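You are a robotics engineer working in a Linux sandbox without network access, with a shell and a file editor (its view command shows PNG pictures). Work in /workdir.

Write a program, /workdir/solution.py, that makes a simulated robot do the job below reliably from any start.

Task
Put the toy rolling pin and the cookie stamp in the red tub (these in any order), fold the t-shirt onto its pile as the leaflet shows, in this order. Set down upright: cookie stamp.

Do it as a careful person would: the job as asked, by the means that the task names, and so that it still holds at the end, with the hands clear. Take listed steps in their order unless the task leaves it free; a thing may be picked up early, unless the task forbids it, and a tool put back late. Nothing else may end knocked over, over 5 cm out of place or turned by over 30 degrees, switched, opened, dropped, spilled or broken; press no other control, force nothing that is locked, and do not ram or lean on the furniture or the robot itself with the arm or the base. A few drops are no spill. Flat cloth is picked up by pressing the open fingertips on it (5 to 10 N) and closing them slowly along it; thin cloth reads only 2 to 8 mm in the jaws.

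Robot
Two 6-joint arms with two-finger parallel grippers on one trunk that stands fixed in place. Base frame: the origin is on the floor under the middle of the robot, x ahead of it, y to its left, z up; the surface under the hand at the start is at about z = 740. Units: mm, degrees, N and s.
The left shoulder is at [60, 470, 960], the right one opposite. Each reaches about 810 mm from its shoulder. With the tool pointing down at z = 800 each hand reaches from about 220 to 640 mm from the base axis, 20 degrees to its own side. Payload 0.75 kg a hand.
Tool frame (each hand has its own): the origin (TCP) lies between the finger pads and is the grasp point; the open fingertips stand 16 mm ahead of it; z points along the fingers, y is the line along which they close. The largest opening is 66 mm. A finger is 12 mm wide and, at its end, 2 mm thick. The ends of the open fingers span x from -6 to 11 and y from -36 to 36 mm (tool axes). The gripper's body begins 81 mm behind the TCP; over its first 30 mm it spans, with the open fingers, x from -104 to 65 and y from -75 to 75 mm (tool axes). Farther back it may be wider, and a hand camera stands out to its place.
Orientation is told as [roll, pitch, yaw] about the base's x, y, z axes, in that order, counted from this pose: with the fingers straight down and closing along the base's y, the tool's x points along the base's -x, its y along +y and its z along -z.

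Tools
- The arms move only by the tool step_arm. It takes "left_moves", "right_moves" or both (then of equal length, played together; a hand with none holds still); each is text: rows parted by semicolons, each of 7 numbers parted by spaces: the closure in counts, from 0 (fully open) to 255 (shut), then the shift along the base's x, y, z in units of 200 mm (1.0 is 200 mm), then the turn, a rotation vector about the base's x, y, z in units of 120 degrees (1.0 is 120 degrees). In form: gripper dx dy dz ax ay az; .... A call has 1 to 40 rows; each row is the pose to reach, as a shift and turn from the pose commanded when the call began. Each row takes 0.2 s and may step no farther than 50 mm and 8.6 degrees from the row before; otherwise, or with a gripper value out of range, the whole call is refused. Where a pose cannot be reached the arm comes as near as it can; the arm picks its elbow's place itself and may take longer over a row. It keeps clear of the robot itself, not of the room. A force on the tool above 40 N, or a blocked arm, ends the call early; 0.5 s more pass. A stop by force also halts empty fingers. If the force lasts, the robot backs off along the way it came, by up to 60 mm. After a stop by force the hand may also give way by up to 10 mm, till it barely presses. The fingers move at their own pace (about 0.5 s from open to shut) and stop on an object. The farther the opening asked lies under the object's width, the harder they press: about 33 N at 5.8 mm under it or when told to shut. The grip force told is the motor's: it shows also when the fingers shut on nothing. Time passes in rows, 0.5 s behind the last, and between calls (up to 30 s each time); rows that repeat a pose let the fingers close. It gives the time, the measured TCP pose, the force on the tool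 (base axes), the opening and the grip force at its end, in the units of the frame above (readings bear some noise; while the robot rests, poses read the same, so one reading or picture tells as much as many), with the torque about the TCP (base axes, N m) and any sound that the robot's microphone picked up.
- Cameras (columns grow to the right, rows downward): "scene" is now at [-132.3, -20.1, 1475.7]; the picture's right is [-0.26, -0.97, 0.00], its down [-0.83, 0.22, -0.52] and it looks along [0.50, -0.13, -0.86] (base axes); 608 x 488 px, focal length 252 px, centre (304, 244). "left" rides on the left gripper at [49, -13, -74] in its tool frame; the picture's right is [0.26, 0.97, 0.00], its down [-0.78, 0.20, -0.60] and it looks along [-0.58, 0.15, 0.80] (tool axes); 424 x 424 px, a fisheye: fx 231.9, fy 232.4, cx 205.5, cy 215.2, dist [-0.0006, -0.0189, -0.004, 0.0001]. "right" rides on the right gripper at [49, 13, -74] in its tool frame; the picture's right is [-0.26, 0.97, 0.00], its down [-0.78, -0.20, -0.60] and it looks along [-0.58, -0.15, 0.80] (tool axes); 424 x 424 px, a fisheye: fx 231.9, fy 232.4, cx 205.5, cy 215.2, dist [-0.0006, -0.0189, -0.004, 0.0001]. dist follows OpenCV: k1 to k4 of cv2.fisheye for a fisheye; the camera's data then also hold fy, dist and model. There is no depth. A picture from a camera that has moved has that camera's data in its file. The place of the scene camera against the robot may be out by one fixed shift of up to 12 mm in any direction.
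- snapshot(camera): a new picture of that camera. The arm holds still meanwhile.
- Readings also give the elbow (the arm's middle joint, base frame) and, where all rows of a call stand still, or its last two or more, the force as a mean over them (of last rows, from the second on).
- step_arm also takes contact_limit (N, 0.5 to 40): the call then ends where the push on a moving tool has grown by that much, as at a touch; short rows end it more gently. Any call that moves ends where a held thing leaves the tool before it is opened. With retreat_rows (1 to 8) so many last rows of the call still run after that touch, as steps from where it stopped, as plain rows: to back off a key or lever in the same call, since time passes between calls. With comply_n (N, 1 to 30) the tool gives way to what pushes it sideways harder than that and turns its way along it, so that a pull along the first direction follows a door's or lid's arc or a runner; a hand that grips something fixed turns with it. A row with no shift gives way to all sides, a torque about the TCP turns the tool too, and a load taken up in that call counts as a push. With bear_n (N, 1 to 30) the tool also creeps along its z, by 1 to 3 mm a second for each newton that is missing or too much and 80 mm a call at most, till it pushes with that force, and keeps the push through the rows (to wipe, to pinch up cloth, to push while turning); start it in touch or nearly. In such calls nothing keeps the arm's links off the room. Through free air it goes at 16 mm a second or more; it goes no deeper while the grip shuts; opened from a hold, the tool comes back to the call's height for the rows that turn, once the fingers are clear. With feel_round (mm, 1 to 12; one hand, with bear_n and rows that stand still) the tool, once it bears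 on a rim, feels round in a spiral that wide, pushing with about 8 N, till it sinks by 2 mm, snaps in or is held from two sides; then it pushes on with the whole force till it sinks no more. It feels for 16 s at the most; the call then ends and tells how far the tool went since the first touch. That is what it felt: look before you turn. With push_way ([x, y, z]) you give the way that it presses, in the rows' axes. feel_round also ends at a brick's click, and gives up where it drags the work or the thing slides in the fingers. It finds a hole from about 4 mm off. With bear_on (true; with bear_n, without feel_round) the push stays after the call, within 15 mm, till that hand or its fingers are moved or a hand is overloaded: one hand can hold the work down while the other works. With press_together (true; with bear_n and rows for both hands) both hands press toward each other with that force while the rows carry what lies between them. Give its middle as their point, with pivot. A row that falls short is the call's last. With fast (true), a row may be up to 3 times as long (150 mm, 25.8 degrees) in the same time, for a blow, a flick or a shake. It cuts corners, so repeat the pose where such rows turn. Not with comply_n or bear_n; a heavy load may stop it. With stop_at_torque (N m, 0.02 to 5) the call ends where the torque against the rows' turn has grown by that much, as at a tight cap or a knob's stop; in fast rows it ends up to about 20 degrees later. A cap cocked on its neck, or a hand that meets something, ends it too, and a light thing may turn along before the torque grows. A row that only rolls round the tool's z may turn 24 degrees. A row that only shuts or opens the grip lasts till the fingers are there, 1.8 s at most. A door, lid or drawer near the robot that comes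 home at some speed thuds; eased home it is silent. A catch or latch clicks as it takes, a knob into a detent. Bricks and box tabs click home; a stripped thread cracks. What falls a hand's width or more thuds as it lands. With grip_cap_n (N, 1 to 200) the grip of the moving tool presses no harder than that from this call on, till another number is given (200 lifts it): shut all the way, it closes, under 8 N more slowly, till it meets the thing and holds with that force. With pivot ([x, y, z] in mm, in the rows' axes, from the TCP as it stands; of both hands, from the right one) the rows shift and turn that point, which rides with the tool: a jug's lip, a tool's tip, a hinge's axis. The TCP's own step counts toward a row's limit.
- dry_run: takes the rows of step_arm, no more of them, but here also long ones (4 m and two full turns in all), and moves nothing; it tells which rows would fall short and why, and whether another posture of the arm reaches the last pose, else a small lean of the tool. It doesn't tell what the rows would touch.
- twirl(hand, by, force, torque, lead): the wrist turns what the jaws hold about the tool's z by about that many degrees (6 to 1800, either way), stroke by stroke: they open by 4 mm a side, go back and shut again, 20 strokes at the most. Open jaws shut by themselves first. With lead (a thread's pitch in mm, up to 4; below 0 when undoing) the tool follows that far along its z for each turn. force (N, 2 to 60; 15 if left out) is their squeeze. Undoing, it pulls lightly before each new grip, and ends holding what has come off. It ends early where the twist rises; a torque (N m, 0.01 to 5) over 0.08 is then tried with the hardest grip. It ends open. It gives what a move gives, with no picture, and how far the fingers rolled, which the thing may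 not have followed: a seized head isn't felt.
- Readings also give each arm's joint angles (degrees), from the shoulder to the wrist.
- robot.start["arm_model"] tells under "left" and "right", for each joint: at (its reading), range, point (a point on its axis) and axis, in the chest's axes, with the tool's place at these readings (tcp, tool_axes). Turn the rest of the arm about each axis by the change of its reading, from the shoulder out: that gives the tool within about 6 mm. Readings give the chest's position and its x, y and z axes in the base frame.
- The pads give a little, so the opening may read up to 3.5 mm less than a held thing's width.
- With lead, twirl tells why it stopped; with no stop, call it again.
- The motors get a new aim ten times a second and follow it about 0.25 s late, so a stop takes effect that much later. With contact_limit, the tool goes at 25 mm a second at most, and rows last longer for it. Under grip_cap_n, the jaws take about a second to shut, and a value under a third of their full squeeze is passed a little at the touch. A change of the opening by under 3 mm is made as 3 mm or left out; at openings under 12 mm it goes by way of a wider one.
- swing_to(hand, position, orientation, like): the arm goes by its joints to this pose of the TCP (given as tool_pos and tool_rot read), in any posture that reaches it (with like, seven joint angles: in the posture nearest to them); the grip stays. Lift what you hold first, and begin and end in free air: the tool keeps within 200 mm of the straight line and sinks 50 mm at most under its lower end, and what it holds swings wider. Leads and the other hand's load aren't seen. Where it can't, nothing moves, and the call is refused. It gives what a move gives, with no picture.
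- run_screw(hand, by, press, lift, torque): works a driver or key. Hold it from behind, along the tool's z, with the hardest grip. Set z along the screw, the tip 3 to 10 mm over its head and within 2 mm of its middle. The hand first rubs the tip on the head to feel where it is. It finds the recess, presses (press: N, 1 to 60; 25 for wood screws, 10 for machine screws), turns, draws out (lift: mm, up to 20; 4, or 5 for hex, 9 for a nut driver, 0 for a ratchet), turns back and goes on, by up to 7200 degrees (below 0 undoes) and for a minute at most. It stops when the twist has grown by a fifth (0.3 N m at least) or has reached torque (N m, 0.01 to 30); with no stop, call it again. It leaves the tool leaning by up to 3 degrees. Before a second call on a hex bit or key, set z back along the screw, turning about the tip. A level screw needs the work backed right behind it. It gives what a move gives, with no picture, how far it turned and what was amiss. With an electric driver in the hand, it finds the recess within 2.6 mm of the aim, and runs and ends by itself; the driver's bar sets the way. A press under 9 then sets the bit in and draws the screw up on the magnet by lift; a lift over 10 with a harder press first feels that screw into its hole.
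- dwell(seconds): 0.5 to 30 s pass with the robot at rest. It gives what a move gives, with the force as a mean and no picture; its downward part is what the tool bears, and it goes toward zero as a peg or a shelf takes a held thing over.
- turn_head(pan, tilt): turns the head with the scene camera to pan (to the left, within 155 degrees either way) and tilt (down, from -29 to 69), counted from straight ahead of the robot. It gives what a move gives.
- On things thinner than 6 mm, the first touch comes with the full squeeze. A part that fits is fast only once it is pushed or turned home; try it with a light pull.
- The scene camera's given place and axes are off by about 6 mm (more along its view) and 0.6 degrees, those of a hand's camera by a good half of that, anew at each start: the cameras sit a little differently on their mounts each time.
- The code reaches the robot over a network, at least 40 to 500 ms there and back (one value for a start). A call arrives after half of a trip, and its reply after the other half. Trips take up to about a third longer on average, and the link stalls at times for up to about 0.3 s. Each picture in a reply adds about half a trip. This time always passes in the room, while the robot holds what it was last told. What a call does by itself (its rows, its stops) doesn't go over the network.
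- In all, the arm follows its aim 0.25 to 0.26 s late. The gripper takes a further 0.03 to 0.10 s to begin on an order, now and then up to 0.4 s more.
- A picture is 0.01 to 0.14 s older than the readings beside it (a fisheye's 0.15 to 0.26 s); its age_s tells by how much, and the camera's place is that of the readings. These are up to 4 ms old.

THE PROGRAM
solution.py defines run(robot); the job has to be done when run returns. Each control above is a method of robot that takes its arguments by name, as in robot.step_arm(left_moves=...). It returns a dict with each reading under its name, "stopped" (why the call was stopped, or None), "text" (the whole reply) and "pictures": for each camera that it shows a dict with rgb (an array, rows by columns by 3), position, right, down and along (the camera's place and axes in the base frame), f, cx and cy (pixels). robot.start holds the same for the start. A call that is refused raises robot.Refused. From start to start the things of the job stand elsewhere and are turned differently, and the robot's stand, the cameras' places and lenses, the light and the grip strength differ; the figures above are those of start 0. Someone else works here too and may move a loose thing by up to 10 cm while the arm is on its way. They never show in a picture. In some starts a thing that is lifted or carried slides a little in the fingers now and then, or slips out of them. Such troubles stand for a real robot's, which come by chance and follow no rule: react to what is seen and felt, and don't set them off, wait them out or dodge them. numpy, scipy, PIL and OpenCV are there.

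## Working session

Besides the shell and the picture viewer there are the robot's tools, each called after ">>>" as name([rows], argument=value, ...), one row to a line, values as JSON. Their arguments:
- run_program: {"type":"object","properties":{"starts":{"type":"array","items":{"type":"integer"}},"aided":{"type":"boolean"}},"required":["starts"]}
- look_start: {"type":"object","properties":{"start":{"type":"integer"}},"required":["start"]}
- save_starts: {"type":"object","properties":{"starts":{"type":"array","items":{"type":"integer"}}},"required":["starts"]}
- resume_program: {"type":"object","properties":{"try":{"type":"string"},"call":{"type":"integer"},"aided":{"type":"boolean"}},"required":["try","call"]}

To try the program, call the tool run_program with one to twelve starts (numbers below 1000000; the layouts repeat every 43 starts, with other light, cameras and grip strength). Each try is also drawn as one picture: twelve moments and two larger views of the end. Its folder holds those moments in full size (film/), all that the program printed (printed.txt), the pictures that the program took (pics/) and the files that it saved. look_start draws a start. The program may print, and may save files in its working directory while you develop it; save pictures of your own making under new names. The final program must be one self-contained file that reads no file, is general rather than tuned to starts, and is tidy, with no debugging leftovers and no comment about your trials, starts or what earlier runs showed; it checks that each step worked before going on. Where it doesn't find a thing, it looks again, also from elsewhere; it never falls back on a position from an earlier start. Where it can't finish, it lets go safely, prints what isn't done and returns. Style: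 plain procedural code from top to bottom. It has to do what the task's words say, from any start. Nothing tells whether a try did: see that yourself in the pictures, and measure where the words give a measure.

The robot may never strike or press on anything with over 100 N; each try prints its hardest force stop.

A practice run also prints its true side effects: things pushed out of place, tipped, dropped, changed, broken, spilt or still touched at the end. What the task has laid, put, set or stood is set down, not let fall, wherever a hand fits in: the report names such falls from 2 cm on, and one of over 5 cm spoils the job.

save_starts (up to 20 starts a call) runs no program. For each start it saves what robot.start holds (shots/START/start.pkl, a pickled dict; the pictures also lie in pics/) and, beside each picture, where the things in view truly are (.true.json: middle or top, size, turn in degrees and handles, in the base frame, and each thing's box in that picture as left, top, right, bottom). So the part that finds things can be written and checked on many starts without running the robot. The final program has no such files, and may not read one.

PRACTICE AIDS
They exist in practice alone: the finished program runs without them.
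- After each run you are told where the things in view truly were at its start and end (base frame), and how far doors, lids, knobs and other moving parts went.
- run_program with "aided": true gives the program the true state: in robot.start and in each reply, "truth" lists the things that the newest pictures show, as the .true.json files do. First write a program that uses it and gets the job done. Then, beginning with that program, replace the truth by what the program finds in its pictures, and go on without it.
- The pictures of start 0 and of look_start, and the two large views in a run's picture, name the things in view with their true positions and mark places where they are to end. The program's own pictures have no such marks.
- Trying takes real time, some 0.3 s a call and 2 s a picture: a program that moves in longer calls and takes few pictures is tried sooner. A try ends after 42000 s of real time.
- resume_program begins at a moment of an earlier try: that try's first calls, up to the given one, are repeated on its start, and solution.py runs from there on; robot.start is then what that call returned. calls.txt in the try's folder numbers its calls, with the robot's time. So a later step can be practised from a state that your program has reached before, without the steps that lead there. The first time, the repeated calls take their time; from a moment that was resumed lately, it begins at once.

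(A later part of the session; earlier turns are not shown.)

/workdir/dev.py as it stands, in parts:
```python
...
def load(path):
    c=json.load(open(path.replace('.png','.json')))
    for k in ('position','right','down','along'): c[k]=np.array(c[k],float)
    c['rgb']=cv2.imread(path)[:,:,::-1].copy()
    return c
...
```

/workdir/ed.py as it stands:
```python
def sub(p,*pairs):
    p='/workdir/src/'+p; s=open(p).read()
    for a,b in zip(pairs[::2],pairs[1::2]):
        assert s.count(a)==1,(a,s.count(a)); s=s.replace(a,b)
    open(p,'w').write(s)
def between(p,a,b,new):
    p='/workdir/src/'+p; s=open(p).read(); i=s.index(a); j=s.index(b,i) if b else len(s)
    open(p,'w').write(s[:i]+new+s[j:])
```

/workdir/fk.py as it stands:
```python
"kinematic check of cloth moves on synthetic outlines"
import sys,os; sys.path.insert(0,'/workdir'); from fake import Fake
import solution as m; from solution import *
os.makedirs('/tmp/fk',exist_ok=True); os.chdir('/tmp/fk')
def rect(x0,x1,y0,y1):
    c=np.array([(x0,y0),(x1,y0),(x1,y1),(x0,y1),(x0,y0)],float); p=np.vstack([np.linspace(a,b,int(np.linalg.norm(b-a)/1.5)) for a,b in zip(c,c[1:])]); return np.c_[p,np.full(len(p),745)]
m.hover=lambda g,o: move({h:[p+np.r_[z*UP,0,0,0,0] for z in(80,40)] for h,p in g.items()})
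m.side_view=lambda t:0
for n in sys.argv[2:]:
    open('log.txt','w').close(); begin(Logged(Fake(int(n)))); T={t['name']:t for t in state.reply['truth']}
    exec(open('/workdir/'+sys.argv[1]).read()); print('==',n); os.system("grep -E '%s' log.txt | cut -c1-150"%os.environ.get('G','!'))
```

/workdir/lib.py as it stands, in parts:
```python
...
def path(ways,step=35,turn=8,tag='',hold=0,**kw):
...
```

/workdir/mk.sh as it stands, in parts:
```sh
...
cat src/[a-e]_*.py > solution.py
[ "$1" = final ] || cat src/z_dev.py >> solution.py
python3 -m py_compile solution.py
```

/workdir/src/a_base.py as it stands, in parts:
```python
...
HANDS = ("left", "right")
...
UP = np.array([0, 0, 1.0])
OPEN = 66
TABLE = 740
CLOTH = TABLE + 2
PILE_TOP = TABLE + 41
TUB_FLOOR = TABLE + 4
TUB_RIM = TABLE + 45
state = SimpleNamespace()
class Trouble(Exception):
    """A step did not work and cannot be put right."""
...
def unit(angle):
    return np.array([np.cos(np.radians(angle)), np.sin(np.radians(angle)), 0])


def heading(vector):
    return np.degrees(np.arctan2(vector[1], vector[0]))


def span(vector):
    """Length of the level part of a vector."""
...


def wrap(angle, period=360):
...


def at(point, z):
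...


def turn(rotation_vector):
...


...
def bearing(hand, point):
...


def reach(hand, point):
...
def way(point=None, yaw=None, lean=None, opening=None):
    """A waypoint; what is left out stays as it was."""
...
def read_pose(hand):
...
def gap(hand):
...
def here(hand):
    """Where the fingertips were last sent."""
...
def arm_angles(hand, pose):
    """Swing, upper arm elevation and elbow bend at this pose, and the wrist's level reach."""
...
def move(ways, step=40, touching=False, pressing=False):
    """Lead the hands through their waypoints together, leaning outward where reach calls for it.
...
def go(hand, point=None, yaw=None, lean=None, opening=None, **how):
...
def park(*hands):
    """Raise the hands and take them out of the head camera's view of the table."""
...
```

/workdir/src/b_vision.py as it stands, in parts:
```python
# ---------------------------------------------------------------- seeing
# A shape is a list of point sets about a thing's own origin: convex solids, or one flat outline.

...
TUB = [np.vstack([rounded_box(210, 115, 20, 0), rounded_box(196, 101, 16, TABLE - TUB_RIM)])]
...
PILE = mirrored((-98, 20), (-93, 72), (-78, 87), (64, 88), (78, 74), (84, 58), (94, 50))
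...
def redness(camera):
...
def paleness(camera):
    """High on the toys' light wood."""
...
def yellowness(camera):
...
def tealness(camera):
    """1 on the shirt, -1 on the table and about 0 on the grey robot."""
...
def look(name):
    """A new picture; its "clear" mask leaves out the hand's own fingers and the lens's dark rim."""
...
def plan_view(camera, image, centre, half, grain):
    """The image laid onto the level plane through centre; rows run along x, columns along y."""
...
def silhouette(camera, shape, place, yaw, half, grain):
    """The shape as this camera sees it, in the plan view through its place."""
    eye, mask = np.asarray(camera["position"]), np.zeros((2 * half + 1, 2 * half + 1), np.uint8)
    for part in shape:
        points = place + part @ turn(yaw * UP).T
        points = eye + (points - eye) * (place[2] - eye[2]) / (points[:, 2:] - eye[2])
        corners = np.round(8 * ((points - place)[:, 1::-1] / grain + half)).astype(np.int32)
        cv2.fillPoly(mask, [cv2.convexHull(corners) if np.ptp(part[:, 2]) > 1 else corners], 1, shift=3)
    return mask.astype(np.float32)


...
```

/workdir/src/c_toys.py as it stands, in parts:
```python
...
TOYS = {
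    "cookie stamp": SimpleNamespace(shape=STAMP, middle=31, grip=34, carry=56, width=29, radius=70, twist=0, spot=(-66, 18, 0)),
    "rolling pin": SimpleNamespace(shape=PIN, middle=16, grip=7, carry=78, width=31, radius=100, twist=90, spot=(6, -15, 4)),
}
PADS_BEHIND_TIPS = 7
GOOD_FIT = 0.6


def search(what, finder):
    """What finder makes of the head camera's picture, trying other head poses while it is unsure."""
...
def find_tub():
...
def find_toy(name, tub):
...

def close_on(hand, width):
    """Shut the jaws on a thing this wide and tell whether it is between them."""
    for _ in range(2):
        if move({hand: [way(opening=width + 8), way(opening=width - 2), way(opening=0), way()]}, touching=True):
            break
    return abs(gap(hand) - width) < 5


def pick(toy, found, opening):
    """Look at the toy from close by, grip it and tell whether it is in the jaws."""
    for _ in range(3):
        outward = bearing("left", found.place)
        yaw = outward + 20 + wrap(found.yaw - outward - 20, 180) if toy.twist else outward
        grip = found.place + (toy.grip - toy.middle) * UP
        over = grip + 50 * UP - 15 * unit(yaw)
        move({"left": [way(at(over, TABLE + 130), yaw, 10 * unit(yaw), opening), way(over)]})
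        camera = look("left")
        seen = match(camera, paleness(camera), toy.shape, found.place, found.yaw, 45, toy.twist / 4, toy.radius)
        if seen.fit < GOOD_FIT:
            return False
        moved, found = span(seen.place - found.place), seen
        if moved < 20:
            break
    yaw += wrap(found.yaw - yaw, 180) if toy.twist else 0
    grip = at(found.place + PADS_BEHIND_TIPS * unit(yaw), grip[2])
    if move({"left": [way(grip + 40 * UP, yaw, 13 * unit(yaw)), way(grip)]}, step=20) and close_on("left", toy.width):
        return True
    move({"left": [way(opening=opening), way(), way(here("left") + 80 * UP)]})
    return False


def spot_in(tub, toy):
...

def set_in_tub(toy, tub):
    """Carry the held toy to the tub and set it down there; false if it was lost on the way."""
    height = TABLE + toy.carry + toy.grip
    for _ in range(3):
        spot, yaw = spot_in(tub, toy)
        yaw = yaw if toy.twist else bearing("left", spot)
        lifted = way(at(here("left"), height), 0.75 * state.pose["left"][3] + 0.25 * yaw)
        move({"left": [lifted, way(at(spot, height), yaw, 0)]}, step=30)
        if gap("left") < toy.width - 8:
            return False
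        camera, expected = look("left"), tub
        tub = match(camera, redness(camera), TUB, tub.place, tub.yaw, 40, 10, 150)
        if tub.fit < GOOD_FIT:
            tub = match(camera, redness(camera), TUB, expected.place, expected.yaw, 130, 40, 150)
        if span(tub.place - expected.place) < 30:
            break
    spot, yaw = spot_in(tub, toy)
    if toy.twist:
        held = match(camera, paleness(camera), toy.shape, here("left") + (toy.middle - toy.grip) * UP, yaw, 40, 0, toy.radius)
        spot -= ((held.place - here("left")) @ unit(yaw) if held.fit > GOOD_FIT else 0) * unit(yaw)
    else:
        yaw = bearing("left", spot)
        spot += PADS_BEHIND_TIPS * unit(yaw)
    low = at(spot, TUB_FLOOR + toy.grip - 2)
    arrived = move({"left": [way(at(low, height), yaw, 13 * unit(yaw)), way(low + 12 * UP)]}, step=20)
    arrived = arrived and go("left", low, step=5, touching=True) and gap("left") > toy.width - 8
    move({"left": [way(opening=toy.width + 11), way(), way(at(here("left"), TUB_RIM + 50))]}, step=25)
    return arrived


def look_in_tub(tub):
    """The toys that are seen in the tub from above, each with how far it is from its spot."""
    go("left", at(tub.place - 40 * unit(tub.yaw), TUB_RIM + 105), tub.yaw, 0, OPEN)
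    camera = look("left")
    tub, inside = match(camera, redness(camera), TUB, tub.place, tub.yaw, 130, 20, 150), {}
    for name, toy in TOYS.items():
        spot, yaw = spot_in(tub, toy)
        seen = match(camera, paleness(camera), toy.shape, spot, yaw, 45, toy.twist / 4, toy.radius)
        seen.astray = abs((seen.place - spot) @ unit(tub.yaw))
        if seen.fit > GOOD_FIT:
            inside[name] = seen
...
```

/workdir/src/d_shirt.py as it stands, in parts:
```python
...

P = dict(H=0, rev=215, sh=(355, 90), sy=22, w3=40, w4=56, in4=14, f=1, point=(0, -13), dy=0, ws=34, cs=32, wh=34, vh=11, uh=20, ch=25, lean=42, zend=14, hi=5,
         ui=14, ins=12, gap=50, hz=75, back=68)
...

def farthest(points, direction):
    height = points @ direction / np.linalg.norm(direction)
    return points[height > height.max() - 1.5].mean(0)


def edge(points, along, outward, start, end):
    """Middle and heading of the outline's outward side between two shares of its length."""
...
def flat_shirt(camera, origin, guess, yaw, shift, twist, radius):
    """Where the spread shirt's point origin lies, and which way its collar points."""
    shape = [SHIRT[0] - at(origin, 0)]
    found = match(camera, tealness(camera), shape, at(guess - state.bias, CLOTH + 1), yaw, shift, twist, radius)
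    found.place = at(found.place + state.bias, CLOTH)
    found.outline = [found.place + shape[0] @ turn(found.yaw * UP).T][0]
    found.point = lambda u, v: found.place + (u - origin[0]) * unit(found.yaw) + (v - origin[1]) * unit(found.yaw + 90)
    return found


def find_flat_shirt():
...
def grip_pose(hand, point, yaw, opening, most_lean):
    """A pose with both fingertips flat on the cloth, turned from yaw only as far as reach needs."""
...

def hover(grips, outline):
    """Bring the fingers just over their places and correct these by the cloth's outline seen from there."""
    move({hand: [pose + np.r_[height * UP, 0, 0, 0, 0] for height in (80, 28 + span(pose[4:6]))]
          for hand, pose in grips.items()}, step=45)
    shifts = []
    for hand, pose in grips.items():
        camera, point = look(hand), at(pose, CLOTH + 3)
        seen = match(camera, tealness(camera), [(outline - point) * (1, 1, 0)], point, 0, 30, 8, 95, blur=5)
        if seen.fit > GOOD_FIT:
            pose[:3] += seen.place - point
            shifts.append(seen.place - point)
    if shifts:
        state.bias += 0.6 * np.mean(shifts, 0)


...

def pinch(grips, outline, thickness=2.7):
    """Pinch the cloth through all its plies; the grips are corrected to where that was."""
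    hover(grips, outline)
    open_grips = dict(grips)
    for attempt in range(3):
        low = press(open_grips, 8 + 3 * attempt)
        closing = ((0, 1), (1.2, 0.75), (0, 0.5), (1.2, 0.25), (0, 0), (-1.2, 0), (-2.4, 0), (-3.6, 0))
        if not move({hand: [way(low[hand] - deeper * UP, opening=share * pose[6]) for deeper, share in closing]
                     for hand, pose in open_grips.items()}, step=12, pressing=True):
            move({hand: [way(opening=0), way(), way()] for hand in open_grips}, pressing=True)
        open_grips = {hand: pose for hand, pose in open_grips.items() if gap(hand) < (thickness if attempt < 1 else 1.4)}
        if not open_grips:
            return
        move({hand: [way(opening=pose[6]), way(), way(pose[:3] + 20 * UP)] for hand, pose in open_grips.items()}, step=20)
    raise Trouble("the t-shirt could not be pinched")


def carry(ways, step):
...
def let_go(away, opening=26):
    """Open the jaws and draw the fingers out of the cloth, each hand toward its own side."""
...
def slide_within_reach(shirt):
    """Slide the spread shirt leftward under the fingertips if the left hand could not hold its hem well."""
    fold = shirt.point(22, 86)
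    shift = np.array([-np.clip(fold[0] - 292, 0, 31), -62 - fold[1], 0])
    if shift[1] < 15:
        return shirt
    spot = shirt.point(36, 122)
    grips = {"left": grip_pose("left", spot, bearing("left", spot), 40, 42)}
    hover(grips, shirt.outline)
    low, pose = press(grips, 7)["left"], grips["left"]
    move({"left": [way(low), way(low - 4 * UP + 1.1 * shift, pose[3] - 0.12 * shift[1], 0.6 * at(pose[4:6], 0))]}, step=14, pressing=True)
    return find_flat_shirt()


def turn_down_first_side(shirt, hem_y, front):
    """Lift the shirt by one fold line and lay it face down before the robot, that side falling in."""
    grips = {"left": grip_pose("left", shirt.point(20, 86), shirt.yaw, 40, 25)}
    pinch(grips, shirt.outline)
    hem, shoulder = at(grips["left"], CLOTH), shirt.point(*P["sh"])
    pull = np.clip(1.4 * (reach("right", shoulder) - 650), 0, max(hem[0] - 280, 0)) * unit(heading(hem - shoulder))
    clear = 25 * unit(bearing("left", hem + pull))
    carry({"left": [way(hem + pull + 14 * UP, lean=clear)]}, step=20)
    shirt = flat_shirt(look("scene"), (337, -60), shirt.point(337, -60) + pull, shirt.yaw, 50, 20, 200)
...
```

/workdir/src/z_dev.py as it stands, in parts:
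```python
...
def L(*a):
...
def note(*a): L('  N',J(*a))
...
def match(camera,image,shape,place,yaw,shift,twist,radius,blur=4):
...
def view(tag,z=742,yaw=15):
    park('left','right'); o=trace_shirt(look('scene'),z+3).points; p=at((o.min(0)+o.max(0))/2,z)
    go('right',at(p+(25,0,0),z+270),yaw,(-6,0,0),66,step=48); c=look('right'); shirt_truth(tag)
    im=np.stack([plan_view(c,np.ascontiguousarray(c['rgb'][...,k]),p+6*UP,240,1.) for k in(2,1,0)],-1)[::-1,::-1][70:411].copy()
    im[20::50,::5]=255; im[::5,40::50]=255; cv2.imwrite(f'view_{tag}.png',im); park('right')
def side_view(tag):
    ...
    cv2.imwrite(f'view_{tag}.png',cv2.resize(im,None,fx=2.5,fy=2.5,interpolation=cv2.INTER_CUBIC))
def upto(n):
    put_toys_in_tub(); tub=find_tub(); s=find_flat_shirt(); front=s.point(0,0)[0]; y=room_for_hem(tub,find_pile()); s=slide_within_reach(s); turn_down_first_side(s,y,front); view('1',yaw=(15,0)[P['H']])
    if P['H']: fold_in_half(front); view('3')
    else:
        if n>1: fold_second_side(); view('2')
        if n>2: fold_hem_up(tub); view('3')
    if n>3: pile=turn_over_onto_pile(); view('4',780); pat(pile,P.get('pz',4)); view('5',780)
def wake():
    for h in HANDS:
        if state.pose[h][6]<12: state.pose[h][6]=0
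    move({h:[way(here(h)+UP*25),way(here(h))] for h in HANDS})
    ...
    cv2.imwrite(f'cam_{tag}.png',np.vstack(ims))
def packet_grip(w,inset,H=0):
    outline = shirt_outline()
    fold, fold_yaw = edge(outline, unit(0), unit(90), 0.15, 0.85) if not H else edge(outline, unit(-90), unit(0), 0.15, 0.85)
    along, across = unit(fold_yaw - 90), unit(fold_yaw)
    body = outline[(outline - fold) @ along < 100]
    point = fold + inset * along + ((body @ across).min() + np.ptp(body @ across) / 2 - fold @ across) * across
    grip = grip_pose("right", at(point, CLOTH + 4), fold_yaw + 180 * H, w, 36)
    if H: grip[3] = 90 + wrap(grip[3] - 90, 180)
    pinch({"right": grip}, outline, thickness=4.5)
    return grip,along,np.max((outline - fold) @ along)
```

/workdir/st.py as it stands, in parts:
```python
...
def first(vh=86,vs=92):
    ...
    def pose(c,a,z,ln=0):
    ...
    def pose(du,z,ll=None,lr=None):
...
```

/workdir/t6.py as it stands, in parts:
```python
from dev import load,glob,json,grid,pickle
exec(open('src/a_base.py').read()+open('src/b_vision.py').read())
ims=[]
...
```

```bash
cd /workdir; grep -h -E "^  M.*set_in_tub.*,8[0-9][0-9]\]" runs/02[34]_start*/log.txt | awk '{printf "%s:%s ", $7,$9}'; echo
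python3 - <<'EOF'
from ed import *
between('c_toys.py','def set_in_tub(',None,'''def set_in_tub(toy, tub):
    """Carry the held toy to the tub and set it down there; false if that did not work."""
    height = TABLE + toy.carry + toy.grip
    for _ in range(3):
        spot, yaw = spot_in(tub, toy)
        yaw = yaw if toy.twist else bearing("left", spot)
        lifted = way(at(here("left"), height), 0.75 * state.pose["left"][3] + 0.25 * yaw)
        move({"left": [lifted, way(at(spot, height), yaw, GRIP_LEAN * unit(yaw))]}, step=30)
        if not holds(toy):
            return False
        camera = look("left")
        still, moved = (match(camera, redness(camera), TUB, tub.place, tub.yaw, shift, twist, 150) for shift, twist in ((12, 4), (130, 40)))
        if moved.fit < max(still.fit + 0.2, GOOD_FIT) or span(moved.place - tub.place) < 25:
            break
        tub = moved
    spot += PADS_BEHIND_TIPS * unit(yaw)
    if toy.twist:
        middle = here("left") + (toy.middle - toy.grip) * UP - PADS_BEHIND_TIPS * unit(yaw)
        held = match(camera, paleness(camera), toy.shape, middle, yaw, 30, 0, toy.radius)
        spot -= ((held.place - middle) @ unit(yaw) if held.fit > 0.7 else 0) * unit(yaw)
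    for share in 0, 0.2, 0.4:
        low = at(spot + share * (tub.place - spot), TUB_FLOOR + toy.grip - 2)
        arrived = move({"left": [way(at(low, height), yaw, GRIP_LEAN * unit(yaw)), way(low + 12 * UP)]}, step=15)
        arrived = arrived and go("left", low, step=5, touching=True)
        if arrived or not holds(toy):
            break
    arrived = arrived and holds(toy)
    move({"left": [way(opening=toy.width + 11), way(), way(at(here("left"), TUB_RIM + 50))]}, step=25)
    return arrived


def look_in_tub():
    """The tub as the empty hand sees it, and the toys in it, each with how far it is from its spot."""
    tub = find_tub()
    for _ in range(3):
        over = at(tub.place - 55 * unit(tub.yaw), TUB_RIM + 60)
        move({"left": [way(over + 50 * UP, tub.yaw, 0, OPEN), way(over)]})
        camera, expected = look("left"), tub
        tub = match(camera, redness(camera), TUB, tub.place, tub.yaw, 130, 30, 150)
        if tub.fit < GOOD_FIT:
            tub = find_tub()
        elif span(tub.place - expected.place) < 35:
            break
    inside = {}
    for name, toy in TOYS.items():
        spot, yaw = spot_in(tub, toy)
        seen = match(camera, paleness(camera), toy.shape, spot, yaw, 50, toy.twist / 4, toy.radius)
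        seen.astray = abs((seen.place - spot) @ unit(tub.yaw))
        if seen.fit > GOOD_FIT:
            inside[name] = seen
    return tub, inside


def put_toys_in_tub():
    done = set()
    for _ in range(9):
        tub, inside = look_in_tub()
        done = {name for name in done if name in inside and inside[name].astray < 22}
        if len(done) == len(TOYS):
            return tub
        name = next(name for name in TOYS if name not in done)
        toy = TOYS[name]
        found, opening = (inside[name], toy.width + 14) if name in inside else (find_toy(name, tub), 58)
        if pick(toy, found, opening) and set_in_tub(toy, tub):
            done.add(name)
    raise Trouble("the toys could not be set in the tub")


''')
between('c_toys.py','def close_on(','def pick(','''def holds(toy):
    return -10 < gap("left") - toy.width < 5


def close_on(toy):
    """Shut the jaws and tell whether the toy is between them."""
    closing = [way(opening=toy.width + 8), way(opening=toy.width - 2), way(opening=0), way()]
    if not move({"left": closing}, touching=True):
        move({"left": closing[2:]}, touching=True)
    return holds(toy)


''')
sub('c_toys.py','close_on("left", toy.width)','close_on(toy)','PADS_BEHIND_TIPS = 7\n','PADS_BEHIND_TIPS = 7\nGRIP_LEAN = 13\n','yaw, 13 * unit(yaw)), way(grip)','yaw, GRIP_LEAN * unit(yaw)), way(grip)','spot=(-66, 18, 0)','spot=(-64, 16, 0)','spot=(6, -15, 4)','spot=(4, -15, 4)')
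EOF
```

```text
[3,6]:0.68 [-5,-3]:0.78 [-4,0]:0.67 [-6,8]:0.66 [-6,-4]:0.77 [-6,-2]:0.77 [2,-1]:0.55 [-27,-2]:0.72 [-44,-2]:0.72 [-4,1]:0.78 [-13,4]:0.75 [-12,-2]:0.81 
```

```bash
cd /workdir; grep -E -A9 "^  M.*set_in_tub.*,8[0-9][0-9]\].*\[-(27|44)," runs/024_start*/log.txt | grep -E " M[0-9]" | cut -c6-130; python3 tiles.py '024_start*' 'set_in_tub.*,8[0-9][0-9]\]' 12
```

```text
024_start21/log.txt:  M14 #27 set_in_tub<put_toys_in_tub [462,88,834] 1 d [-27,-2] fit 0.72
024_start21/log.txt-  M15 #32 look_in_tub<put_toys_in_tub [567,110,785] -3 d [-8,8] fit 0.85
024_start21/log.txt-  M16 #32 look_in_tub<put_toys_in_tub [503,129,775] -3 d [2,-3] fit 0.87
024_start21/log.txt-  M17 #32 look_in_tub<put_toys_in_tub [607,96,760] 1 d [35,1] fit 0.87
024_start21/log.txt-  M18 #34 search<find_tub [580,98,785] -1 d [80,-52] fit 0.83
024_start21/log.txt:  M27 #50 set_in_tub<put_toys_in_tub [451,86,834] 3 d [-44,-2] fit 0.72
024_start21/log.txt-  M28 #55 look_in_tub<put_toys_in_tub [573,110,785] -4 d [-8,8] fit 0.91
024_start21/log.txt-  M29 #55 look_in_tub<put_toys_in_tub [508,131,775] -4 d [0,-2] fit 0.83
024_start21/log.txt-  M30 #55 look_in_tub<put_toys_in_tub [583,98,760] 5 d [5,4] fit 0.91
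024_start21/log.txt-  M31 #57 search<find_tub [586,99,785] -1 d [86,-51] fit 0.83
```

View /workdir/v/a.png

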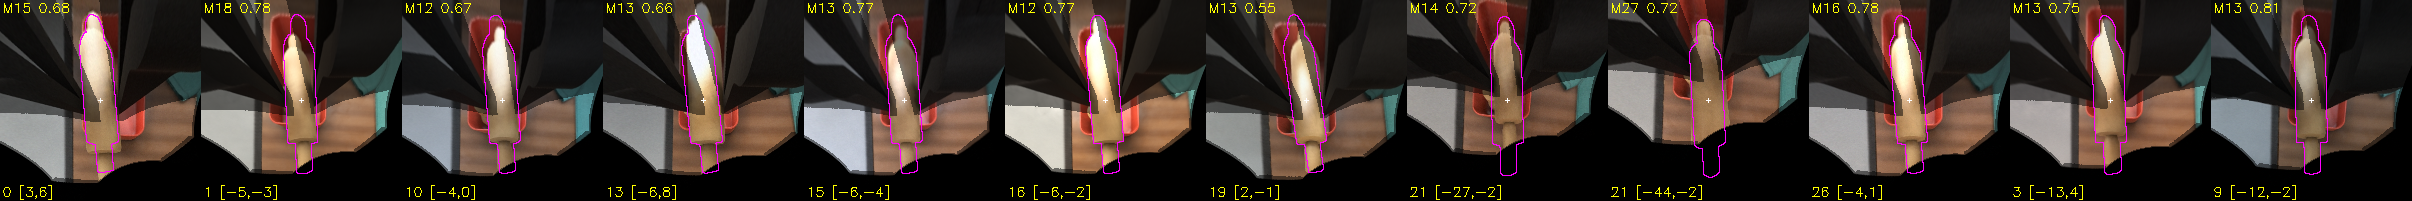

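```bash
cd /workdir; cp src/d_shirt.py d_shirt_L.py.bak; python3 - <<'EOF'
import pickle
s=pickle.load(open('shots/0/start.pkl','rb'))
m=s['arm_model']['right']
print([(j['range']) for j in (m['joints'] if isinstance(m,dict) and 'joints' in m else m)])
from ed import *
between('c_toys.py','    if toy.twist:\n        middle = here','    for share in 0, 0.2','')
sub('c_toys.py','''        if seen.fit > GOOD_FIT:
            inside[name] = seen''','''        if toy.twist and seen.astray > 22:
            seen.place[2] += (TUB_RIM - TUB_FLOOR) / 2
        if seen.fit > GOOD_FIT:
            inside[name] = seen''')
sub('b_vision.py','''        cv2.fillPoly(mask, [cv2.convexHull(corners) if np.ptp(part[:, 2]) > 1 else corners], 1, shift=3)
''','''        solid = np.ptp(part[:, 2]) > 1
        cv2.fillPoly(mask, [cv2.convexHull(corners) if solid else corners], int(solid or part is shape[0]), shift=3)
''','convex solids, or one flat outline.','convex solids, or a flat outline and its holes.')
between('d_shirt.py','P = dict(','def farthest(','''P = dict(rev=208, sh=(355, 90), sy=22, w4=56, in4=14, back=76, lean=48, past=15, wm=48, inset=22)


def trace_shirt(camera, z):
    """The outline of the largest teal patch on the table, and those of the print in it."""
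    middle, half, grain = at((450, -200), z), 400, 1.5
    patch = (plan_view(camera, tealness(camera), middle, half, grain) > 0.5).astype(np.uint8)
    contours, family = cv2.findContours(patch, cv2.RETR_CCOMP, cv2.CHAIN_APPROX_NONE)
    if not contours:
        return None
    areas = [cv2.contourArea(contour) * grain**2 for contour in contours]
    largest = np.argmax(areas)
    chosen = [largest] + [i for i, parent in enumerate(family[0, :, 3]) if parent == largest and areas[i] > 300]
    outlines = [middle + state.bias + grain * np.c_[contours[i][:, 0, ::-1] - half, np.zeros(len(contours[i]))] for i in chosen]
    return SimpleNamespace(outlines=outlines, points=outlines[0], fit=areas[largest] / 25000)


def shirt_outlines(z):
    return search("t-shirt", lambda camera: trace_shirt(camera, z)).outlines


''')
sub('d_shirt.py','found.outline = [found.place + shape[0] @ turn(found.yaw * UP).T][0]','found.outlines = [found.place + shape[0] @ turn(found.yaw * UP).T]',
'def hover(grips, outline):','def hover(grips, outlines):',
'''        camera, point = look(hand), at(pose, CLOTH + 3)
        seen = match(camera, tealness(camera), [(outline - point) * (1, 1, 0)], point, 0, 30, 8, 95, blur=5)''',
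'''        camera, point = look(hand), at(pose, outlines[0][0, 2])
        seen = match(camera, tealness(camera), [outline - point for outline in outlines], point, 0, 30, 8, 95 if len(outlines) == 1 else 135, blur=5)''',
'def pinch(grips, outline, thickness=2.7):','def pinch(grips, thickness=2.7):',
'''    """Pinch the cloth through all its plies; the grips are corrected to where that was."""
    hover(grips, outline)
''','''    """Pinch the cloth through all its plies."""
''','hover(grips, shirt.outline)','hover(grips, shirt.outlines)')
between('d_shirt.py','def turn_down_first_side(',None,'''def fold_sides_in(shirt, front):
    """Lift the shirt by one fold line and lay it down to and fro, so that both sides turn to its back."""
    grips = {"left": grip_pose("left", shirt.point(20, 86), shirt.yaw, 40, 25)}
    hover(grips, shirt.outlines)
    pinch(grips)
    hem, shoulder = at(grips["left"], CLOTH), shirt.point(*P["sh"])
    pull = np.clip(1.4 * (reach("right", shoulder) - 650), 0, max(hem[0] - 280, 0)) * unit(heading(hem - shoulder))
    clear = 25 * unit(bearing("left", hem + pull))
    carry({"left": [way(hem + pull + 14 * UP, lean=clear)]}, step=20)
    shirt = flat_shirt(look("scene"), (337, -60), shirt.point(337, -60) + pull, shirt.yaw, 50, 20, 200)
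    grips["right"] = grip_pose("right", shirt.point(*P["sh"]), shirt.yaw + P["sy"], 40, 36)
    hover({"right": grips["right"]}, shirt.outlines)
    pinch({"right": grips["right"]})

    hem, shoulder = read_pose("left")[:3], grips["right"][:3]
    half, first_yaw = span(shoulder - hem) / 2 + 1, heading(shoulder - hem)
    start, aside, left = (hem + shoulder) / 2, unit(first_yaw - 90), unit(90)
    end = at((max(front - 20, 290) + half, -40), CLOTH)
    end[1] -= 0.6 * max(end[0] + half - 640, 0)

    def line(middle, yaw, height, left_lean):
        centre, turned = at(middle, CLOTH + height), yaw - first_yaw
        return (way(centre - half * unit(yaw), grips["left"][3] + turned, left_lean),
                way(centre + half * unit(yaw), grips["right"][3] + turned, 0))

    lift = [line(start + out * aside, first_yaw, height, clear) for out, height in ((0, 40), (30, 160), (40, 270))]
    lay = [line(end - out * left, 0, height, 25 * unit(-70)) for out, height in
           ((25, 335), (40, 300), (P["rev"], 140), (P["rev"] - 50, 115), (105, 75), (50, 40), (0, 18))]
    for lines in lift + lay[:1], lay[1:]:
        carry(dict(zip(HANDS, zip(*lines))), step=26)
    let_go({hand: left for hand in HANDS})


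def measure_strip():
    outlines = shirt_outlines(CLOTH + 10)
    outline = outlines[0]
    (left, left_yaw), (right, right_yaw) = (edge(outline, unit(0), unit(side), 0.1, 0.8) for side in (90, -90))
    yaw = (left_yaw + right_yaw) / 2
    along, across = unit(yaw), unit(yaw + 90)
    level = (outline @ along).min() + np.ptp(outline @ along) / 2 - 4
    middle = (left + right) / 2
    note("half", yaw, (left - right) @ across, np.ptp(outline @ along), left, right, len(outlines))
    return SimpleNamespace(outlines=outlines, yaw=yaw, along=along, across=across, width=(left - right) @ across,
                           middle=at(middle + (level - middle @ along) * along, CLOTH + 2), length=np.ptp(outline @ along))


def leaning_grip(point, yaw, lean, opening):
    return way(point + 8 * np.sin(np.radians(lean)) * UP, yaw, lean * unit(yaw), opening)


def fold_in_half(front, chest_up=False):
    """Lift the strip by its middle and lay it down chest first, the hem on the collar."""
    strip = measure_strip()
    along, side = strip.along, (strip.width / 2 - P["inset"]) * strip.across
    grips = {"left": leaning_grip(strip.middle + side, strip.yaw - 90, 40, 44), "right": leaning_grip(strip.middle - side, strip.yaw + 90, P.get("rl", 28), 44)}
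    hover(grips, strip.outlines)
    pinch(grips)
    middle = at((grips["left"] + grips["right"]) / 2, CLOTH)
    end, back = (at((350, -110), CLOTH), along) if chest_up else (at((max(front + 175, 470), -110), CLOTH), -along)

    def both(centre, height):
        return [way(grips[hand][:3] + at(centre - middle, height) + sign * P.get("taut", 3) * strip.across) for hand, sign in zip(HANDS, (1, -1))]

    lines = [both(middle, 40), both(middle + 20 * along, 140), both(middle, 200), both(end + 190 * back, 200)]
    lines += [both(end + out * back, height) for out, height in ((180, 180), (110, 125), (45, 65), (0, 16))]
    carry(dict(zip(HANDS, zip(*lines))), step=P.get("fast", 24))
    let_go({hand: -back for hand in HANDS}, opening=30)


def pat(pile, z):
    ways = []
    for x, y, yaw in (-70, 0, 0), (0, 0, 0), (60, 0, 0):
        point = pile.place + x * unit(pile.yaw) + y * unit(pile.yaw + 90)
        ways += [way(at(point, PILE_TOP + 70), pile.yaw + yaw, 0, 66), way(at(point, PILE_TOP + z)), way(), way(at(point, PILE_TOP + 70))]
    move({"right": ways}, step=25, touching=True)


def find_pile():
    pile = search("pile", lambda camera: match(camera, yellowness(camera), PILE, at((420, -520), PILE_TOP - 13), 0, 260, 45, 150))
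    pile.place = pile.place + state.bias
    return pile


def look_at_pile():
    pile = find_pile()
    near_edge = pile.place - 80 * unit(pile.yaw)
    move({"right": [way(at(near_edge, PILE_TOP + 100), pile.yaw + 90, 0, OPEN), way(at(near_edge, PILE_TOP + 45))]})
    camera = look("right")
    seen = match(camera, yellowness(camera), [PILE[0] + (80, 0, 0)], near_edge, pile.yaw, 35, 0, 130)
    if seen.fit > GOOD_FIT:
        pile.place = pile.place + seen.place - near_edge
    go("right", at(near_edge, PILE_TOP + 100))
    return pile


def lay_on_pile(pile, hang, past):
    forward, yaw = unit(pile.yaw), pile.yaw + 90
    end = at(pile.place - P["back"] * forward + past * unit(yaw), PILE_TOP)
    carry({"right": [way(at(here("right"), PILE_TOP + hang + 30)), way(end + (hang + 5) * forward + (hang + 30) * UP, yaw, P["lean"] * unit(yaw))]}, step=30)
    side_view("hang")
    last = way(end + 18 * UP, yaw, P["lean"] * unit(yaw), 0)
    while arm_angles("right", last)[0][2] > 127:
        last[4:6] -= forward[:2]
    carry({"right": [way(end + (hang - 5) * forward + hang * UP), way(end + 0.6 * hang * forward + 0.72 * hang * UP),
                     way(end + 0.25 * hang * forward + 0.4 * hang * UP), last]}, step=20)
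    point = here("right")
    move({"right": [way(opening=30), way(point + 0.5 * UP), way(point - 8 * forward + 14 * UP), way(point - 10 * forward + 50 * UP), way(point + 110 * UP)]},
         step=25, touching=True)


def turn_over_onto_pile():
    """Lift the packet by its fold and lay it on the pile, collar first, the other side up."""
    outlines = shirt_outlines(CLOTH + 12)
    pile, outline = look_at_pile(), outlines[0]
    fold, fold_yaw = edge(outline, unit(-90), unit(0), 0.15, 0.85)
    along, across = unit(fold_yaw - 90), unit(fold_yaw + 180)
    body = outline[(outline - fold) @ along < 100]
    point = fold + P["in4"] * along + ((body @ across).min() + np.ptp(body @ across) / 2 - fold @ across + P["past"]) * across
    length = np.max((outline - fold) @ along)
    note("packet", fold_yaw, np.ptp(body @ across), length)
    grips = {"right": leaning_grip(at(point, CLOTH + 4), wrap(fold_yaw + 180), P["lean"], P["w4"])}
    hover(grips, outlines[:1])
    pinch(grips, thickness=4.5)
    carry({"right": [way(at(grips["right"][:3] + out * along, CLOTH + height)) for out, height in ((5, 48), (50, 138), (110, 218))]}, step=25)
    lay_on_pile(pile, length - 14, P["past"])
    return pile


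def fold_onto_pile(helped):
    strip = measure_strip()
    pile = look_at_pile()
    grips = {"right": leaning_grip(strip.middle + P["past"] * strip.across, strip.yaw + 90, P["lean"], P["wm"])}
    if helped:
        grips["left"] = leaning_grip(strip.middle + (strip.width / 2 - 16) * strip.across, strip.yaw - 90, 46, 44)
    hover(grips, strip.outlines)
    pinch(grips)
    carry({hand: [way(pose[:3] + height * UP) for height in (40, 215)] for hand, pose in grips.items()}, step=22)
    if helped:
        point = here("left")
        move({"left": [way(opening=30), way(point + 0.5 * UP), way(point + 30 * strip.across + 30 * UP), way(point + 130 * strip.across + 50 * UP)]}, step=30)
    lay_on_pile(pile, strip.length / 2 - 16, P["past"])
    return pile


''')
between('z_dev.py','def upto(n):','def wake','''def first():
    put_toys_in_tub(); s=find_flat_shirt(); front=s.point(0,0)[0]; s=slide_within_reach(s); fold_sides_in(s,front); view('1',yaw=90); return front
def last(pile): view('4',780); pat(pile,P.get('pz',4)); view('5',780)
def V1(**k): P.update(k); fold_in_half(first()); view('3'); last(turn_over_onto_pile())
def V2(helped,**k): P.update(k); first(); last(fold_onto_pile(helped))
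def V4(**k): P.update(k); fold_in_half(first(),True); view('4')
''')
between('z_dev.py','def packet_grip',None,'')
sub('z_dev.py',"go('right',at(p+(25,0,0),z+270),yaw,(-6,0,0),66,step=48)","go('right',at(p+25*unit(yaw),z+270),yaw,-6*unit(yaw),66,step=48)","[::-1,::-1][70:411].copy()","[::-1,::-1][(20 if tag=='1' else 95):(461 if tag=='1' else 386),95:386].copy()","im[20::50,::5]=255; im[::5,40::50]=255","im[20::50,::5]=255; im[::5,45::50]=255")
EOF
./mk.sh; cat > k1.txt <<'EOF'
tub=find_tub(); s=find_flat_shirt(); front=s.point(0,0)[0]; x=max(front-20,290)-15
pile=find_pile(); m.look_at_pile=lambda:pile
m.shirt_outlines=lambda z:[rect(x,x+395,-200,-30)]; L('! half'); fold_in_half(front); park(*HANDS); P.update(inset=45,rl=44); fold_in_half(front,True); park(*HANDS); P.update(inset=22,rl=28)
L('! merged'); fold_onto_pile(True); park(*HANDS)
e=max(front+175,470)+15; m.shirt_outlines=lambda z:[rect(e-200,e,-195,-25)]; L('! A4'); turn_over_onto_pile()
EOF
python3 fk.py k1.txt 21 1 0 16
```

```text
Traceback (most recent call last):
  File "<stdin>", line 4, in <module>
TypeError: string indices must be integers, not 'str'
Traceback (most recent call last):
  File "/workdir/fk.py", line 11, in <module>
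    exec(open('/workdir/'+sys.argv[1]).read()); print('==',n); os.system("grep -E '%s' log.txt | cut -c1-150"%os.environ.get('G','!'))
    ~~~~^^^^^^^^^^^^^^^^^^^^^^^^^^^^^^^^^^^^^^
  File "<string>", line 3, in <module>
TypeError: fold_in_half() takes 1 positional argument but 2 were given
```

```bash
cd /workdir; d=$(ls -dt /tmp/bash_jobs.$UID/*/ | sed -n 2p); ls $d; grep -l "def fold_onto_pile" -r /tmp/bash_jobs.$UID/ /tmp/*.sh 2>/dev/null | head; python3 -c "
import pickle
s=pickle.load(open('shots/0/start.pkl','rb')); print(str(s['arm_model']['right'])[:900])"
```

```text
__pycache__
cal.py
cal2.py
d_shirt_L.py.bak
default_job.txt
dev.py
e1.py
e2.py
e3.py
e4.py
e5.py
e6.py
ed.py
fake.py
fk.py
job.py
k1.txt
lib.py
lib_old.py
mk.sh
multi.py
pics
q
runs
sheet.py
shots
solution.py
src
st.py
stage.py
start0
t1.py
t2.py
t3.py
t4.py
t5.py
t6.py
tab.py
tiles.py
v
views.py
{'at': [41.13, 9.62, 0.0, 83.25, 0.04, 87.66, 40.87], 'range': [[-175.0, 175.0], [-104.0, 70.0], [0.0, 0.0], [2.0, 178.0], [-175.0, 175.0], [-105.0, 126.0], [-175.0, 175.0]], 'point': [[60.0, -470.0, -48.0], [60.0, -470.0, 0.0], [60.0, -470.0, 0.0], [142.0, -398.4, 285.8], [292.5, -267.0, 275.8], [367.7, -201.3, 270.8], [366.9, -201.9, 166.1]], 'axis': [[0.0, 0.0, 1.0], [-0.6577, 0.7533, 0.0], [0.0, 0.0, 0.0], [-0.6577, 0.7533, 0.0], [0.7523, 0.6569, -0.0501], [-0.6577, 0.7533, 0.0007], [-0.0075, -0.0056, -1.0]], 'slides': [False, False, False, False, False, False, False], 'tcp': [366.3, -202.4, 71.1], 'tool_axes': [[-1.0, -0.0036, 0.0067], [-0.0036, 1.0, -0.0055], [-0.0067, -0.0056, -1.0]]}
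```

```bash
cd /workdir; cat > /tmp/e.py <<'EOF'
import sys; sys.path.insert(0,'/workdir')
from ed import *
between('c_toys.py','    if toy.twist:\n        middle = here','    for share in 0, 0.2','')
sub('c_toys.py','''        if seen.fit > GOOD_FIT:
            inside[name] = seen''','''        if toy.twist and seen.astray > 22:
            seen.place[2] += (TUB_RIM - TUB_FLOOR) / 2
        if seen.fit > GOOD_FIT:
            inside[name] = seen''')
sub('b_vision.py','''        cv2.fillPoly(mask, [cv2.convexHull(corners) if np.ptp(part[:, 2]) > 1 else corners], 1, shift=3)
''','''        solid = np.ptp(part[:, 2]) > 1
        cv2.fillPoly(mask, [cv2.convexHull(corners) if solid else corners], int(solid or part is shape[0]), shift=3)
''','convex solids, or one flat outline.','convex solids, or a flat outline and its holes.')
between('d_shirt.py','P = dict(','def farthest(','''P = dict(rev=208, sh=(355, 90), sy=22, w4=56, in4=14, back=76, lean=48, past=15, wm=48, inset=22)


def trace_shirt(camera, z):
    """The outline of the largest teal patch on the table, and those of the print in it."""
    middle, half, grain = at((450, -200), z), 400, 1.5
    patch = (plan_view(camera, tealness(camera), middle, half, grain) > 0.5).astype(np.uint8)
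    contours, family = cv2.findContours(patch, cv2.RETR_CCOMP, cv2.CHAIN_APPROX_NONE)
    if not contours:
        return None
    areas = [cv2.contourArea(contour) * grain**2 for contour in contours]
    largest = np.argmax(areas)
    chosen = [largest] + [i for i, parent in enumerate(family[0, :, 3]) if parent == largest and areas[i] > 300]
    outlines = [middle + state.bias + grain * np.c_[contours[i][:, 0, ::-1] - half, np.zeros(len(contours[i]))] for i in chosen]
    return SimpleNamespace(outlines=outlines, points=outlines[0], fit=areas[largest] / 25000)


def shirt_outlines(z):
    return search("t-shirt", lambda camera: trace_shirt(camera, z)).outlines


''')
sub('d_shirt.py','found.outline = [found.place + shape[0] @ turn(found.yaw * UP).T][0]','found.outlines = [found.place + shape[0] @ turn(found.yaw * UP).T]',
'def hover(grips, outline):','def hover(grips, outlines):',
'''        camera, point = look(hand), at(pose, CLOTH + 3)
        seen = match(camera, tealness(camera), [(outline - point) * (1, 1, 0)], point, 0, 30, 8, 95, blur=5)''',
'''        camera, point = look(hand), at(pose, max(outlines[0][0, 2], CLOTH + 3))
        shape = [(outline - point) * (1, 1, 0) for outline in outlines]
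        seen = match(camera, tealness(camera), shape, point, 0, 30, 8, 95 if len(shape) == 1 else 135, blur=5)''',
'def pinch(grips, outline, thickness=2.7):','def pinch(grips, thickness=2.7):',
'''    """Pinch the cloth through all its plies; the grips are corrected to where that was."""
    hover(grips, outline)
''','''    """Pinch the cloth through all its plies."""
''','hover(grips, shirt.outline)','hover(grips, shirt.outlines)')
between('d_shirt.py','def turn_down_first_side(',None,'''def fold_sides_in(shirt, front):
    """Lift the shirt by one fold line and lay it down to and fro, so that both sides turn to its back."""
    grips = {"left": grip_pose("left", shirt.point(20, 86), shirt.yaw, 40, 25)}
    hover(grips, shirt.outlines)
    pinch(grips)
    hem, shoulder = at(grips["left"], CLOTH), shirt.point(*P["sh"])
    pull = np.clip(1.4 * (reach("right", shoulder) - 650), 0, max(hem[0] - 280, 0)) * unit(heading(hem - shoulder))
    clear = 25 * unit(bearing("left", hem + pull))
    carry({"left": [way(hem + pull + 14 * UP, lean=clear)]}, step=20)
    shirt = flat_shirt(look("scene"), (337, -60), shirt.point(337, -60) + pull, shirt.yaw, 50, 20, 200)
    grips["right"] = grip_pose("right", shirt.point(*P["sh"]), shirt.yaw + P["sy"], 40, 36)
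    hover({"right": grips["right"]}, shirt.outlines)
    pinch({"right": grips["right"]})

    hem, shoulder = read_pose("left")[:3], grips["right"][:3]
    half, first_yaw = span(shoulder - hem) / 2 + 1, heading(shoulder - hem)
    start, aside, left = (hem + shoulder) / 2, unit(first_yaw - 90), unit(90)
    end = at((max(front - 20, 290) + half, -40), CLOTH)
    end[1] -= 0.6 * max(end[0] + half - 640, 0)

    def line(middle, yaw, height, left_lean):
        centre, turned = at(middle, CLOTH + height), yaw - first_yaw
        return (way(centre - half * unit(yaw), grips["left"][3] + turned, left_lean),
                way(centre + half * unit(yaw), grips["right"][3] + turned, 0))

    lift = [line(start + out * aside, first_yaw, height, clear) for out, height in ((0, 40), (30, 160), (40, 270))]
    lay = [line(end - out * left, 0, height, 25 * unit(-70)) for out, height in
           ((25, 335), (40, 300), (P["rev"], 140), (P["rev"] - 50, 115), (105, 75), (50, 40), (0, 18))]
    for lines in lift + lay[:1], lay[1:]:
        carry(dict(zip(HANDS, zip(*lines))), step=26)
    let_go({hand: left for hand in HANDS})


def measure_strip():
    outlines = shirt_outlines(CLOTH + 10)
    outline = outlines[0]
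    (left, left_yaw), (right, right_yaw) = (edge(outline, unit(0), unit(side), 0.1, 0.8) for side in (90, -90))
    yaw = (left_yaw + right_yaw) / 2
    along, across = unit(yaw), unit(yaw + 90)
    level = (outline @ along).min() + np.ptp(outline @ along) / 2 - 4
    middle = (left + right) / 2
    note("half", yaw, (left - right) @ across, np.ptp(outline @ along), left, right, len(outlines))
    return SimpleNamespace(outlines=outlines, yaw=yaw, along=along, across=across, width=(left - right) @ across,
                           middle=at(middle + (level - middle @ along) * along, CLOTH + 2), length=np.ptp(outline @ along))


def leaning_grip(point, yaw, lean, opening):
    return way(point + 8 * np.sin(np.radians(lean)) * UP, yaw, lean * unit(yaw), opening)


def fold_in_half(front, chest_up=False):
    """Lift the strip by its middle and lay it down chest first, the hem on the collar."""
    strip = measure_strip()
    along, side = strip.along, (strip.width / 2 - P["inset"]) * strip.across
    grips = {"left": leaning_grip(strip.middle + side, strip.yaw - 90, 40, 44), "right": leaning_grip(strip.middle - side, strip.yaw + 90, P.get("rl", 28), 44)}
    hover(grips, strip.outlines)
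    pinch(grips)
    middle = at((grips["left"] + grips["right"]) / 2, CLOTH)
    end, back = (at((350, -110), CLOTH), along) if chest_up else (at((max(front + 175, 470), -110), CLOTH), -along)

    def both(centre, height):
        return [way(grips[hand][:3] + at(centre - middle, height) + sign * P.get("taut", 3) * strip.across) for hand, sign in zip(HANDS, (1, -1))]

    lines = [both(middle, 40), both(middle + 20 * along, 140), both(middle, 200), both(end + 190 * back, 200)]
    lines += [both(end + out * back, height) for out, height in ((180, 180), (110, 125), (45, 65), (0, 16))]
    carry(dict(zip(HANDS, zip(*lines))), step=P.get("fast", 24))
    let_go({hand: -back for hand in HANDS}, opening=30)


def pat(pile, z):
    ways = []
    for x, y, yaw in (-70, 0, 0), (0, 0, 0), (60, 0, 0):
        point = pile.place + x * unit(pile.yaw) + y * unit(pile.yaw + 90)
        ways += [way(at(point, PILE_TOP + 70), pile.yaw + yaw, 0, 66), way(at(point, PILE_TOP + z)), way(), way(at(point, PILE_TOP + 70))]
    move({"right": ways}, step=25, touching=True)


def find_pile():
    pile = search("pile", lambda camera: match(camera, yellowness(camera), PILE, at((420, -520), PILE_TOP - 13), 0, 260, 45, 150))
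    pile.place = pile.place + state.bias
    return pile


def look_at_pile():
    pile = find_pile()
    near_edge = pile.place - 80 * unit(pile.yaw)
    move({"right": [way(at(near_edge, PILE_TOP + 100), pile.yaw + 90, 0, OPEN), way(at(near_edge, PILE_TOP + 45))]})
    camera = look("right")
    seen = match(camera, yellowness(camera), [PILE[0] + (80, 0, 0)], near_edge, pile.yaw, 35, 0, 130)
    if seen.fit > GOOD_FIT:
        pile.place = pile.place + seen.place - near_edge
    go("right", at(near_edge, PILE_TOP + 100))
    return pile


def lay_on_pile(pile, hang, past):
    forward, yaw = unit(pile.yaw), pile.yaw + 90
    end = at(pile.place - P["back"] * forward + past * unit(yaw), PILE_TOP)
    carry({"right": [way(at(here("right"), PILE_TOP + hang + 30)), way(end + (hang + 5) * forward + (hang + 30) * UP, yaw, P["lean"] * unit(yaw))]}, step=30)
    side_view("hang")
    last = way(end + 18 * UP, yaw, P["lean"] * unit(yaw), 0)
    while arm_angles("right", last)[0][2] > 132:
        last[4:6] -= forward[:2]
    carry({"right": [way(end + (hang - 5) * forward + hang * UP), way(end + 0.6 * hang * forward + 0.72 * hang * UP),
                     way(end + 0.25 * hang * forward + 0.4 * hang * UP), last]}, step=20)
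    point = here("right")
    move({"right": [way(opening=30), way(point + 0.5 * UP), way(point - 8 * forward + 14 * UP), way(point - 10 * forward + 50 * UP), way(point + 110 * UP)]},
         step=25, touching=True)


def turn_over_onto_pile():
    """Lift the packet by its fold and lay it on the pile, collar first, the other side up."""
    outlines = shirt_outlines(CLOTH + 12)
    pile, outline = look_at_pile(), outlines[0]
    fold, fold_yaw = edge(outline, unit(-90), unit(0), 0.15, 0.85)
    along, across = unit(fold_yaw - 90), unit(fold_yaw + 180)
    body = outline[(outline - fold) @ along < 100]
    point = fold + P["in4"] * along + ((body @ across).min() + np.ptp(body @ across) / 2 - fold @ across + P["past"]) * across
    length = np.max((outline - fold) @ along)
    note("packet", fold_yaw, np.ptp(body @ across), length)
    grips = {"right": leaning_grip(at(point, CLOTH + 4), wrap(fold_yaw + 180), P["lean"], P["w4"])}
    hover(grips, outlines[:1])
    pinch(grips, thickness=4.5)
    carry({"right": [way(at(grips["right"][:3] + out * along, CLOTH + height)) for out, height in ((5, 48), (50, 138), (110, 218))]}, step=25)
    lay_on_pile(pile, length - 14, P["past"])
    return pile


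def fold_onto_pile(helped):
    strip = measure_strip()
    pile = look_at_pile()
    grips = {"right": leaning_grip(strip.middle + P["past"] * strip.across, strip.yaw + 90, P["lean"], P["wm"])}
    if helped:
        grips["left"] = leaning_grip(strip.middle + (strip.width / 2 - 16) * strip.across, strip.yaw - 90, 46, 44)
    hover(grips, strip.outlines)
    pinch(grips)
    carry({hand: [way(pose[:3] + height * UP) for height in (40, 215)] for hand, pose in grips.items()}, step=22)
    if helped:
        point = here("left")
        move({"left": [way(opening=30), way(point + 0.5 * UP), way(point + 30 * strip.across + 30 * UP), way(point + 130 * strip.across + 50 * UP)]}, step=30)
    lay_on_pile(pile, strip.length / 2 - 16, P["past"])
    return pile


''')
between('z_dev.py','def upto(n):','def wake','''def first():
    put_toys_in_tub(); s=find_flat_shirt(); front=s.point(0,0)[0]; s=slide_within_reach(s); fold_sides_in(s,front); view('1',yaw=90); return front
def last(pile): view('4',780); pat(pile,P.get('pz',4)); view('5',780)
def V1(**k): P.update(k); fold_in_half(first()); view('3'); last(turn_over_onto_pile())
def V2(helped,**k): P.update(k); first(); last(fold_onto_pile(helped))
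def V4(**k): P.update(k); fold_in_half(first(),True); view('4')
''')
between('z_dev.py','def packet_grip',None,'')
sub('z_dev.py',"go('right',at(p+(25,0,0),z+270),yaw,(-6,0,0),66,step=48)","go('right',at(p+25*unit(yaw),z+270),yaw,-6*unit(yaw),66,step=48)","[::-1,::-1][70:411].copy()","[::-1,::-1][(20 if tag=='1' else 95):(461 if tag=='1' else 386),95:386].copy()","im[20::50,::5]=255; im[::5,40::50]=255","im[20::50,::5]=255; im[::5,45::50]=255")
EOF
python3 /tmp/e.py; ./mk.sh; python3 fk.py k1.txt 21 1 0 16
```

```text
! half
  ! short pinch<fold_in_half left -9 [521,-75,731,-90,12,-54,33]
  ! wrist carry<fold_in_half left [-52,44,-109,22,138,461] [380,-67,798,-90,12,-54,0]
  ! wrist let_go<fold_in_half left [-55,46,-127,23,155,443] [350,-67,765,-90,12,-54,30]
  ! wrist park left [-57,24,-111,18,137,392] [311,-32,880,-90,12,-54,30]
! merged
! A4
! half
! merged
! A4
! half
! merged
! A4
! half
! merged
! A4
== 21
== 1
== 0
== 16
```

```bash
cd /workdir; rm -f q/*; i=0; while read l; do i=$((i+1)); echo "$l" > q/$(printf %02d $i); done <<'EOF'
V1()
V2(True)
V2(False)
V4(inset=42,rl=42)
V1(w4=66,in4=22,fast=40)
V2(True,wm=60)
V2(False,wm=64,past=22)
V4(fast=45,taut=6)
V1(inset=36,rl=38,rev=198)
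V2(True,rev=198)
V2(True,rev=198,wm=60,past=8)
V2(False,rev=198,wm=56,past=22)
EOF
echo "V2(True)" > default_job.txt
```

```text
(no output)
```

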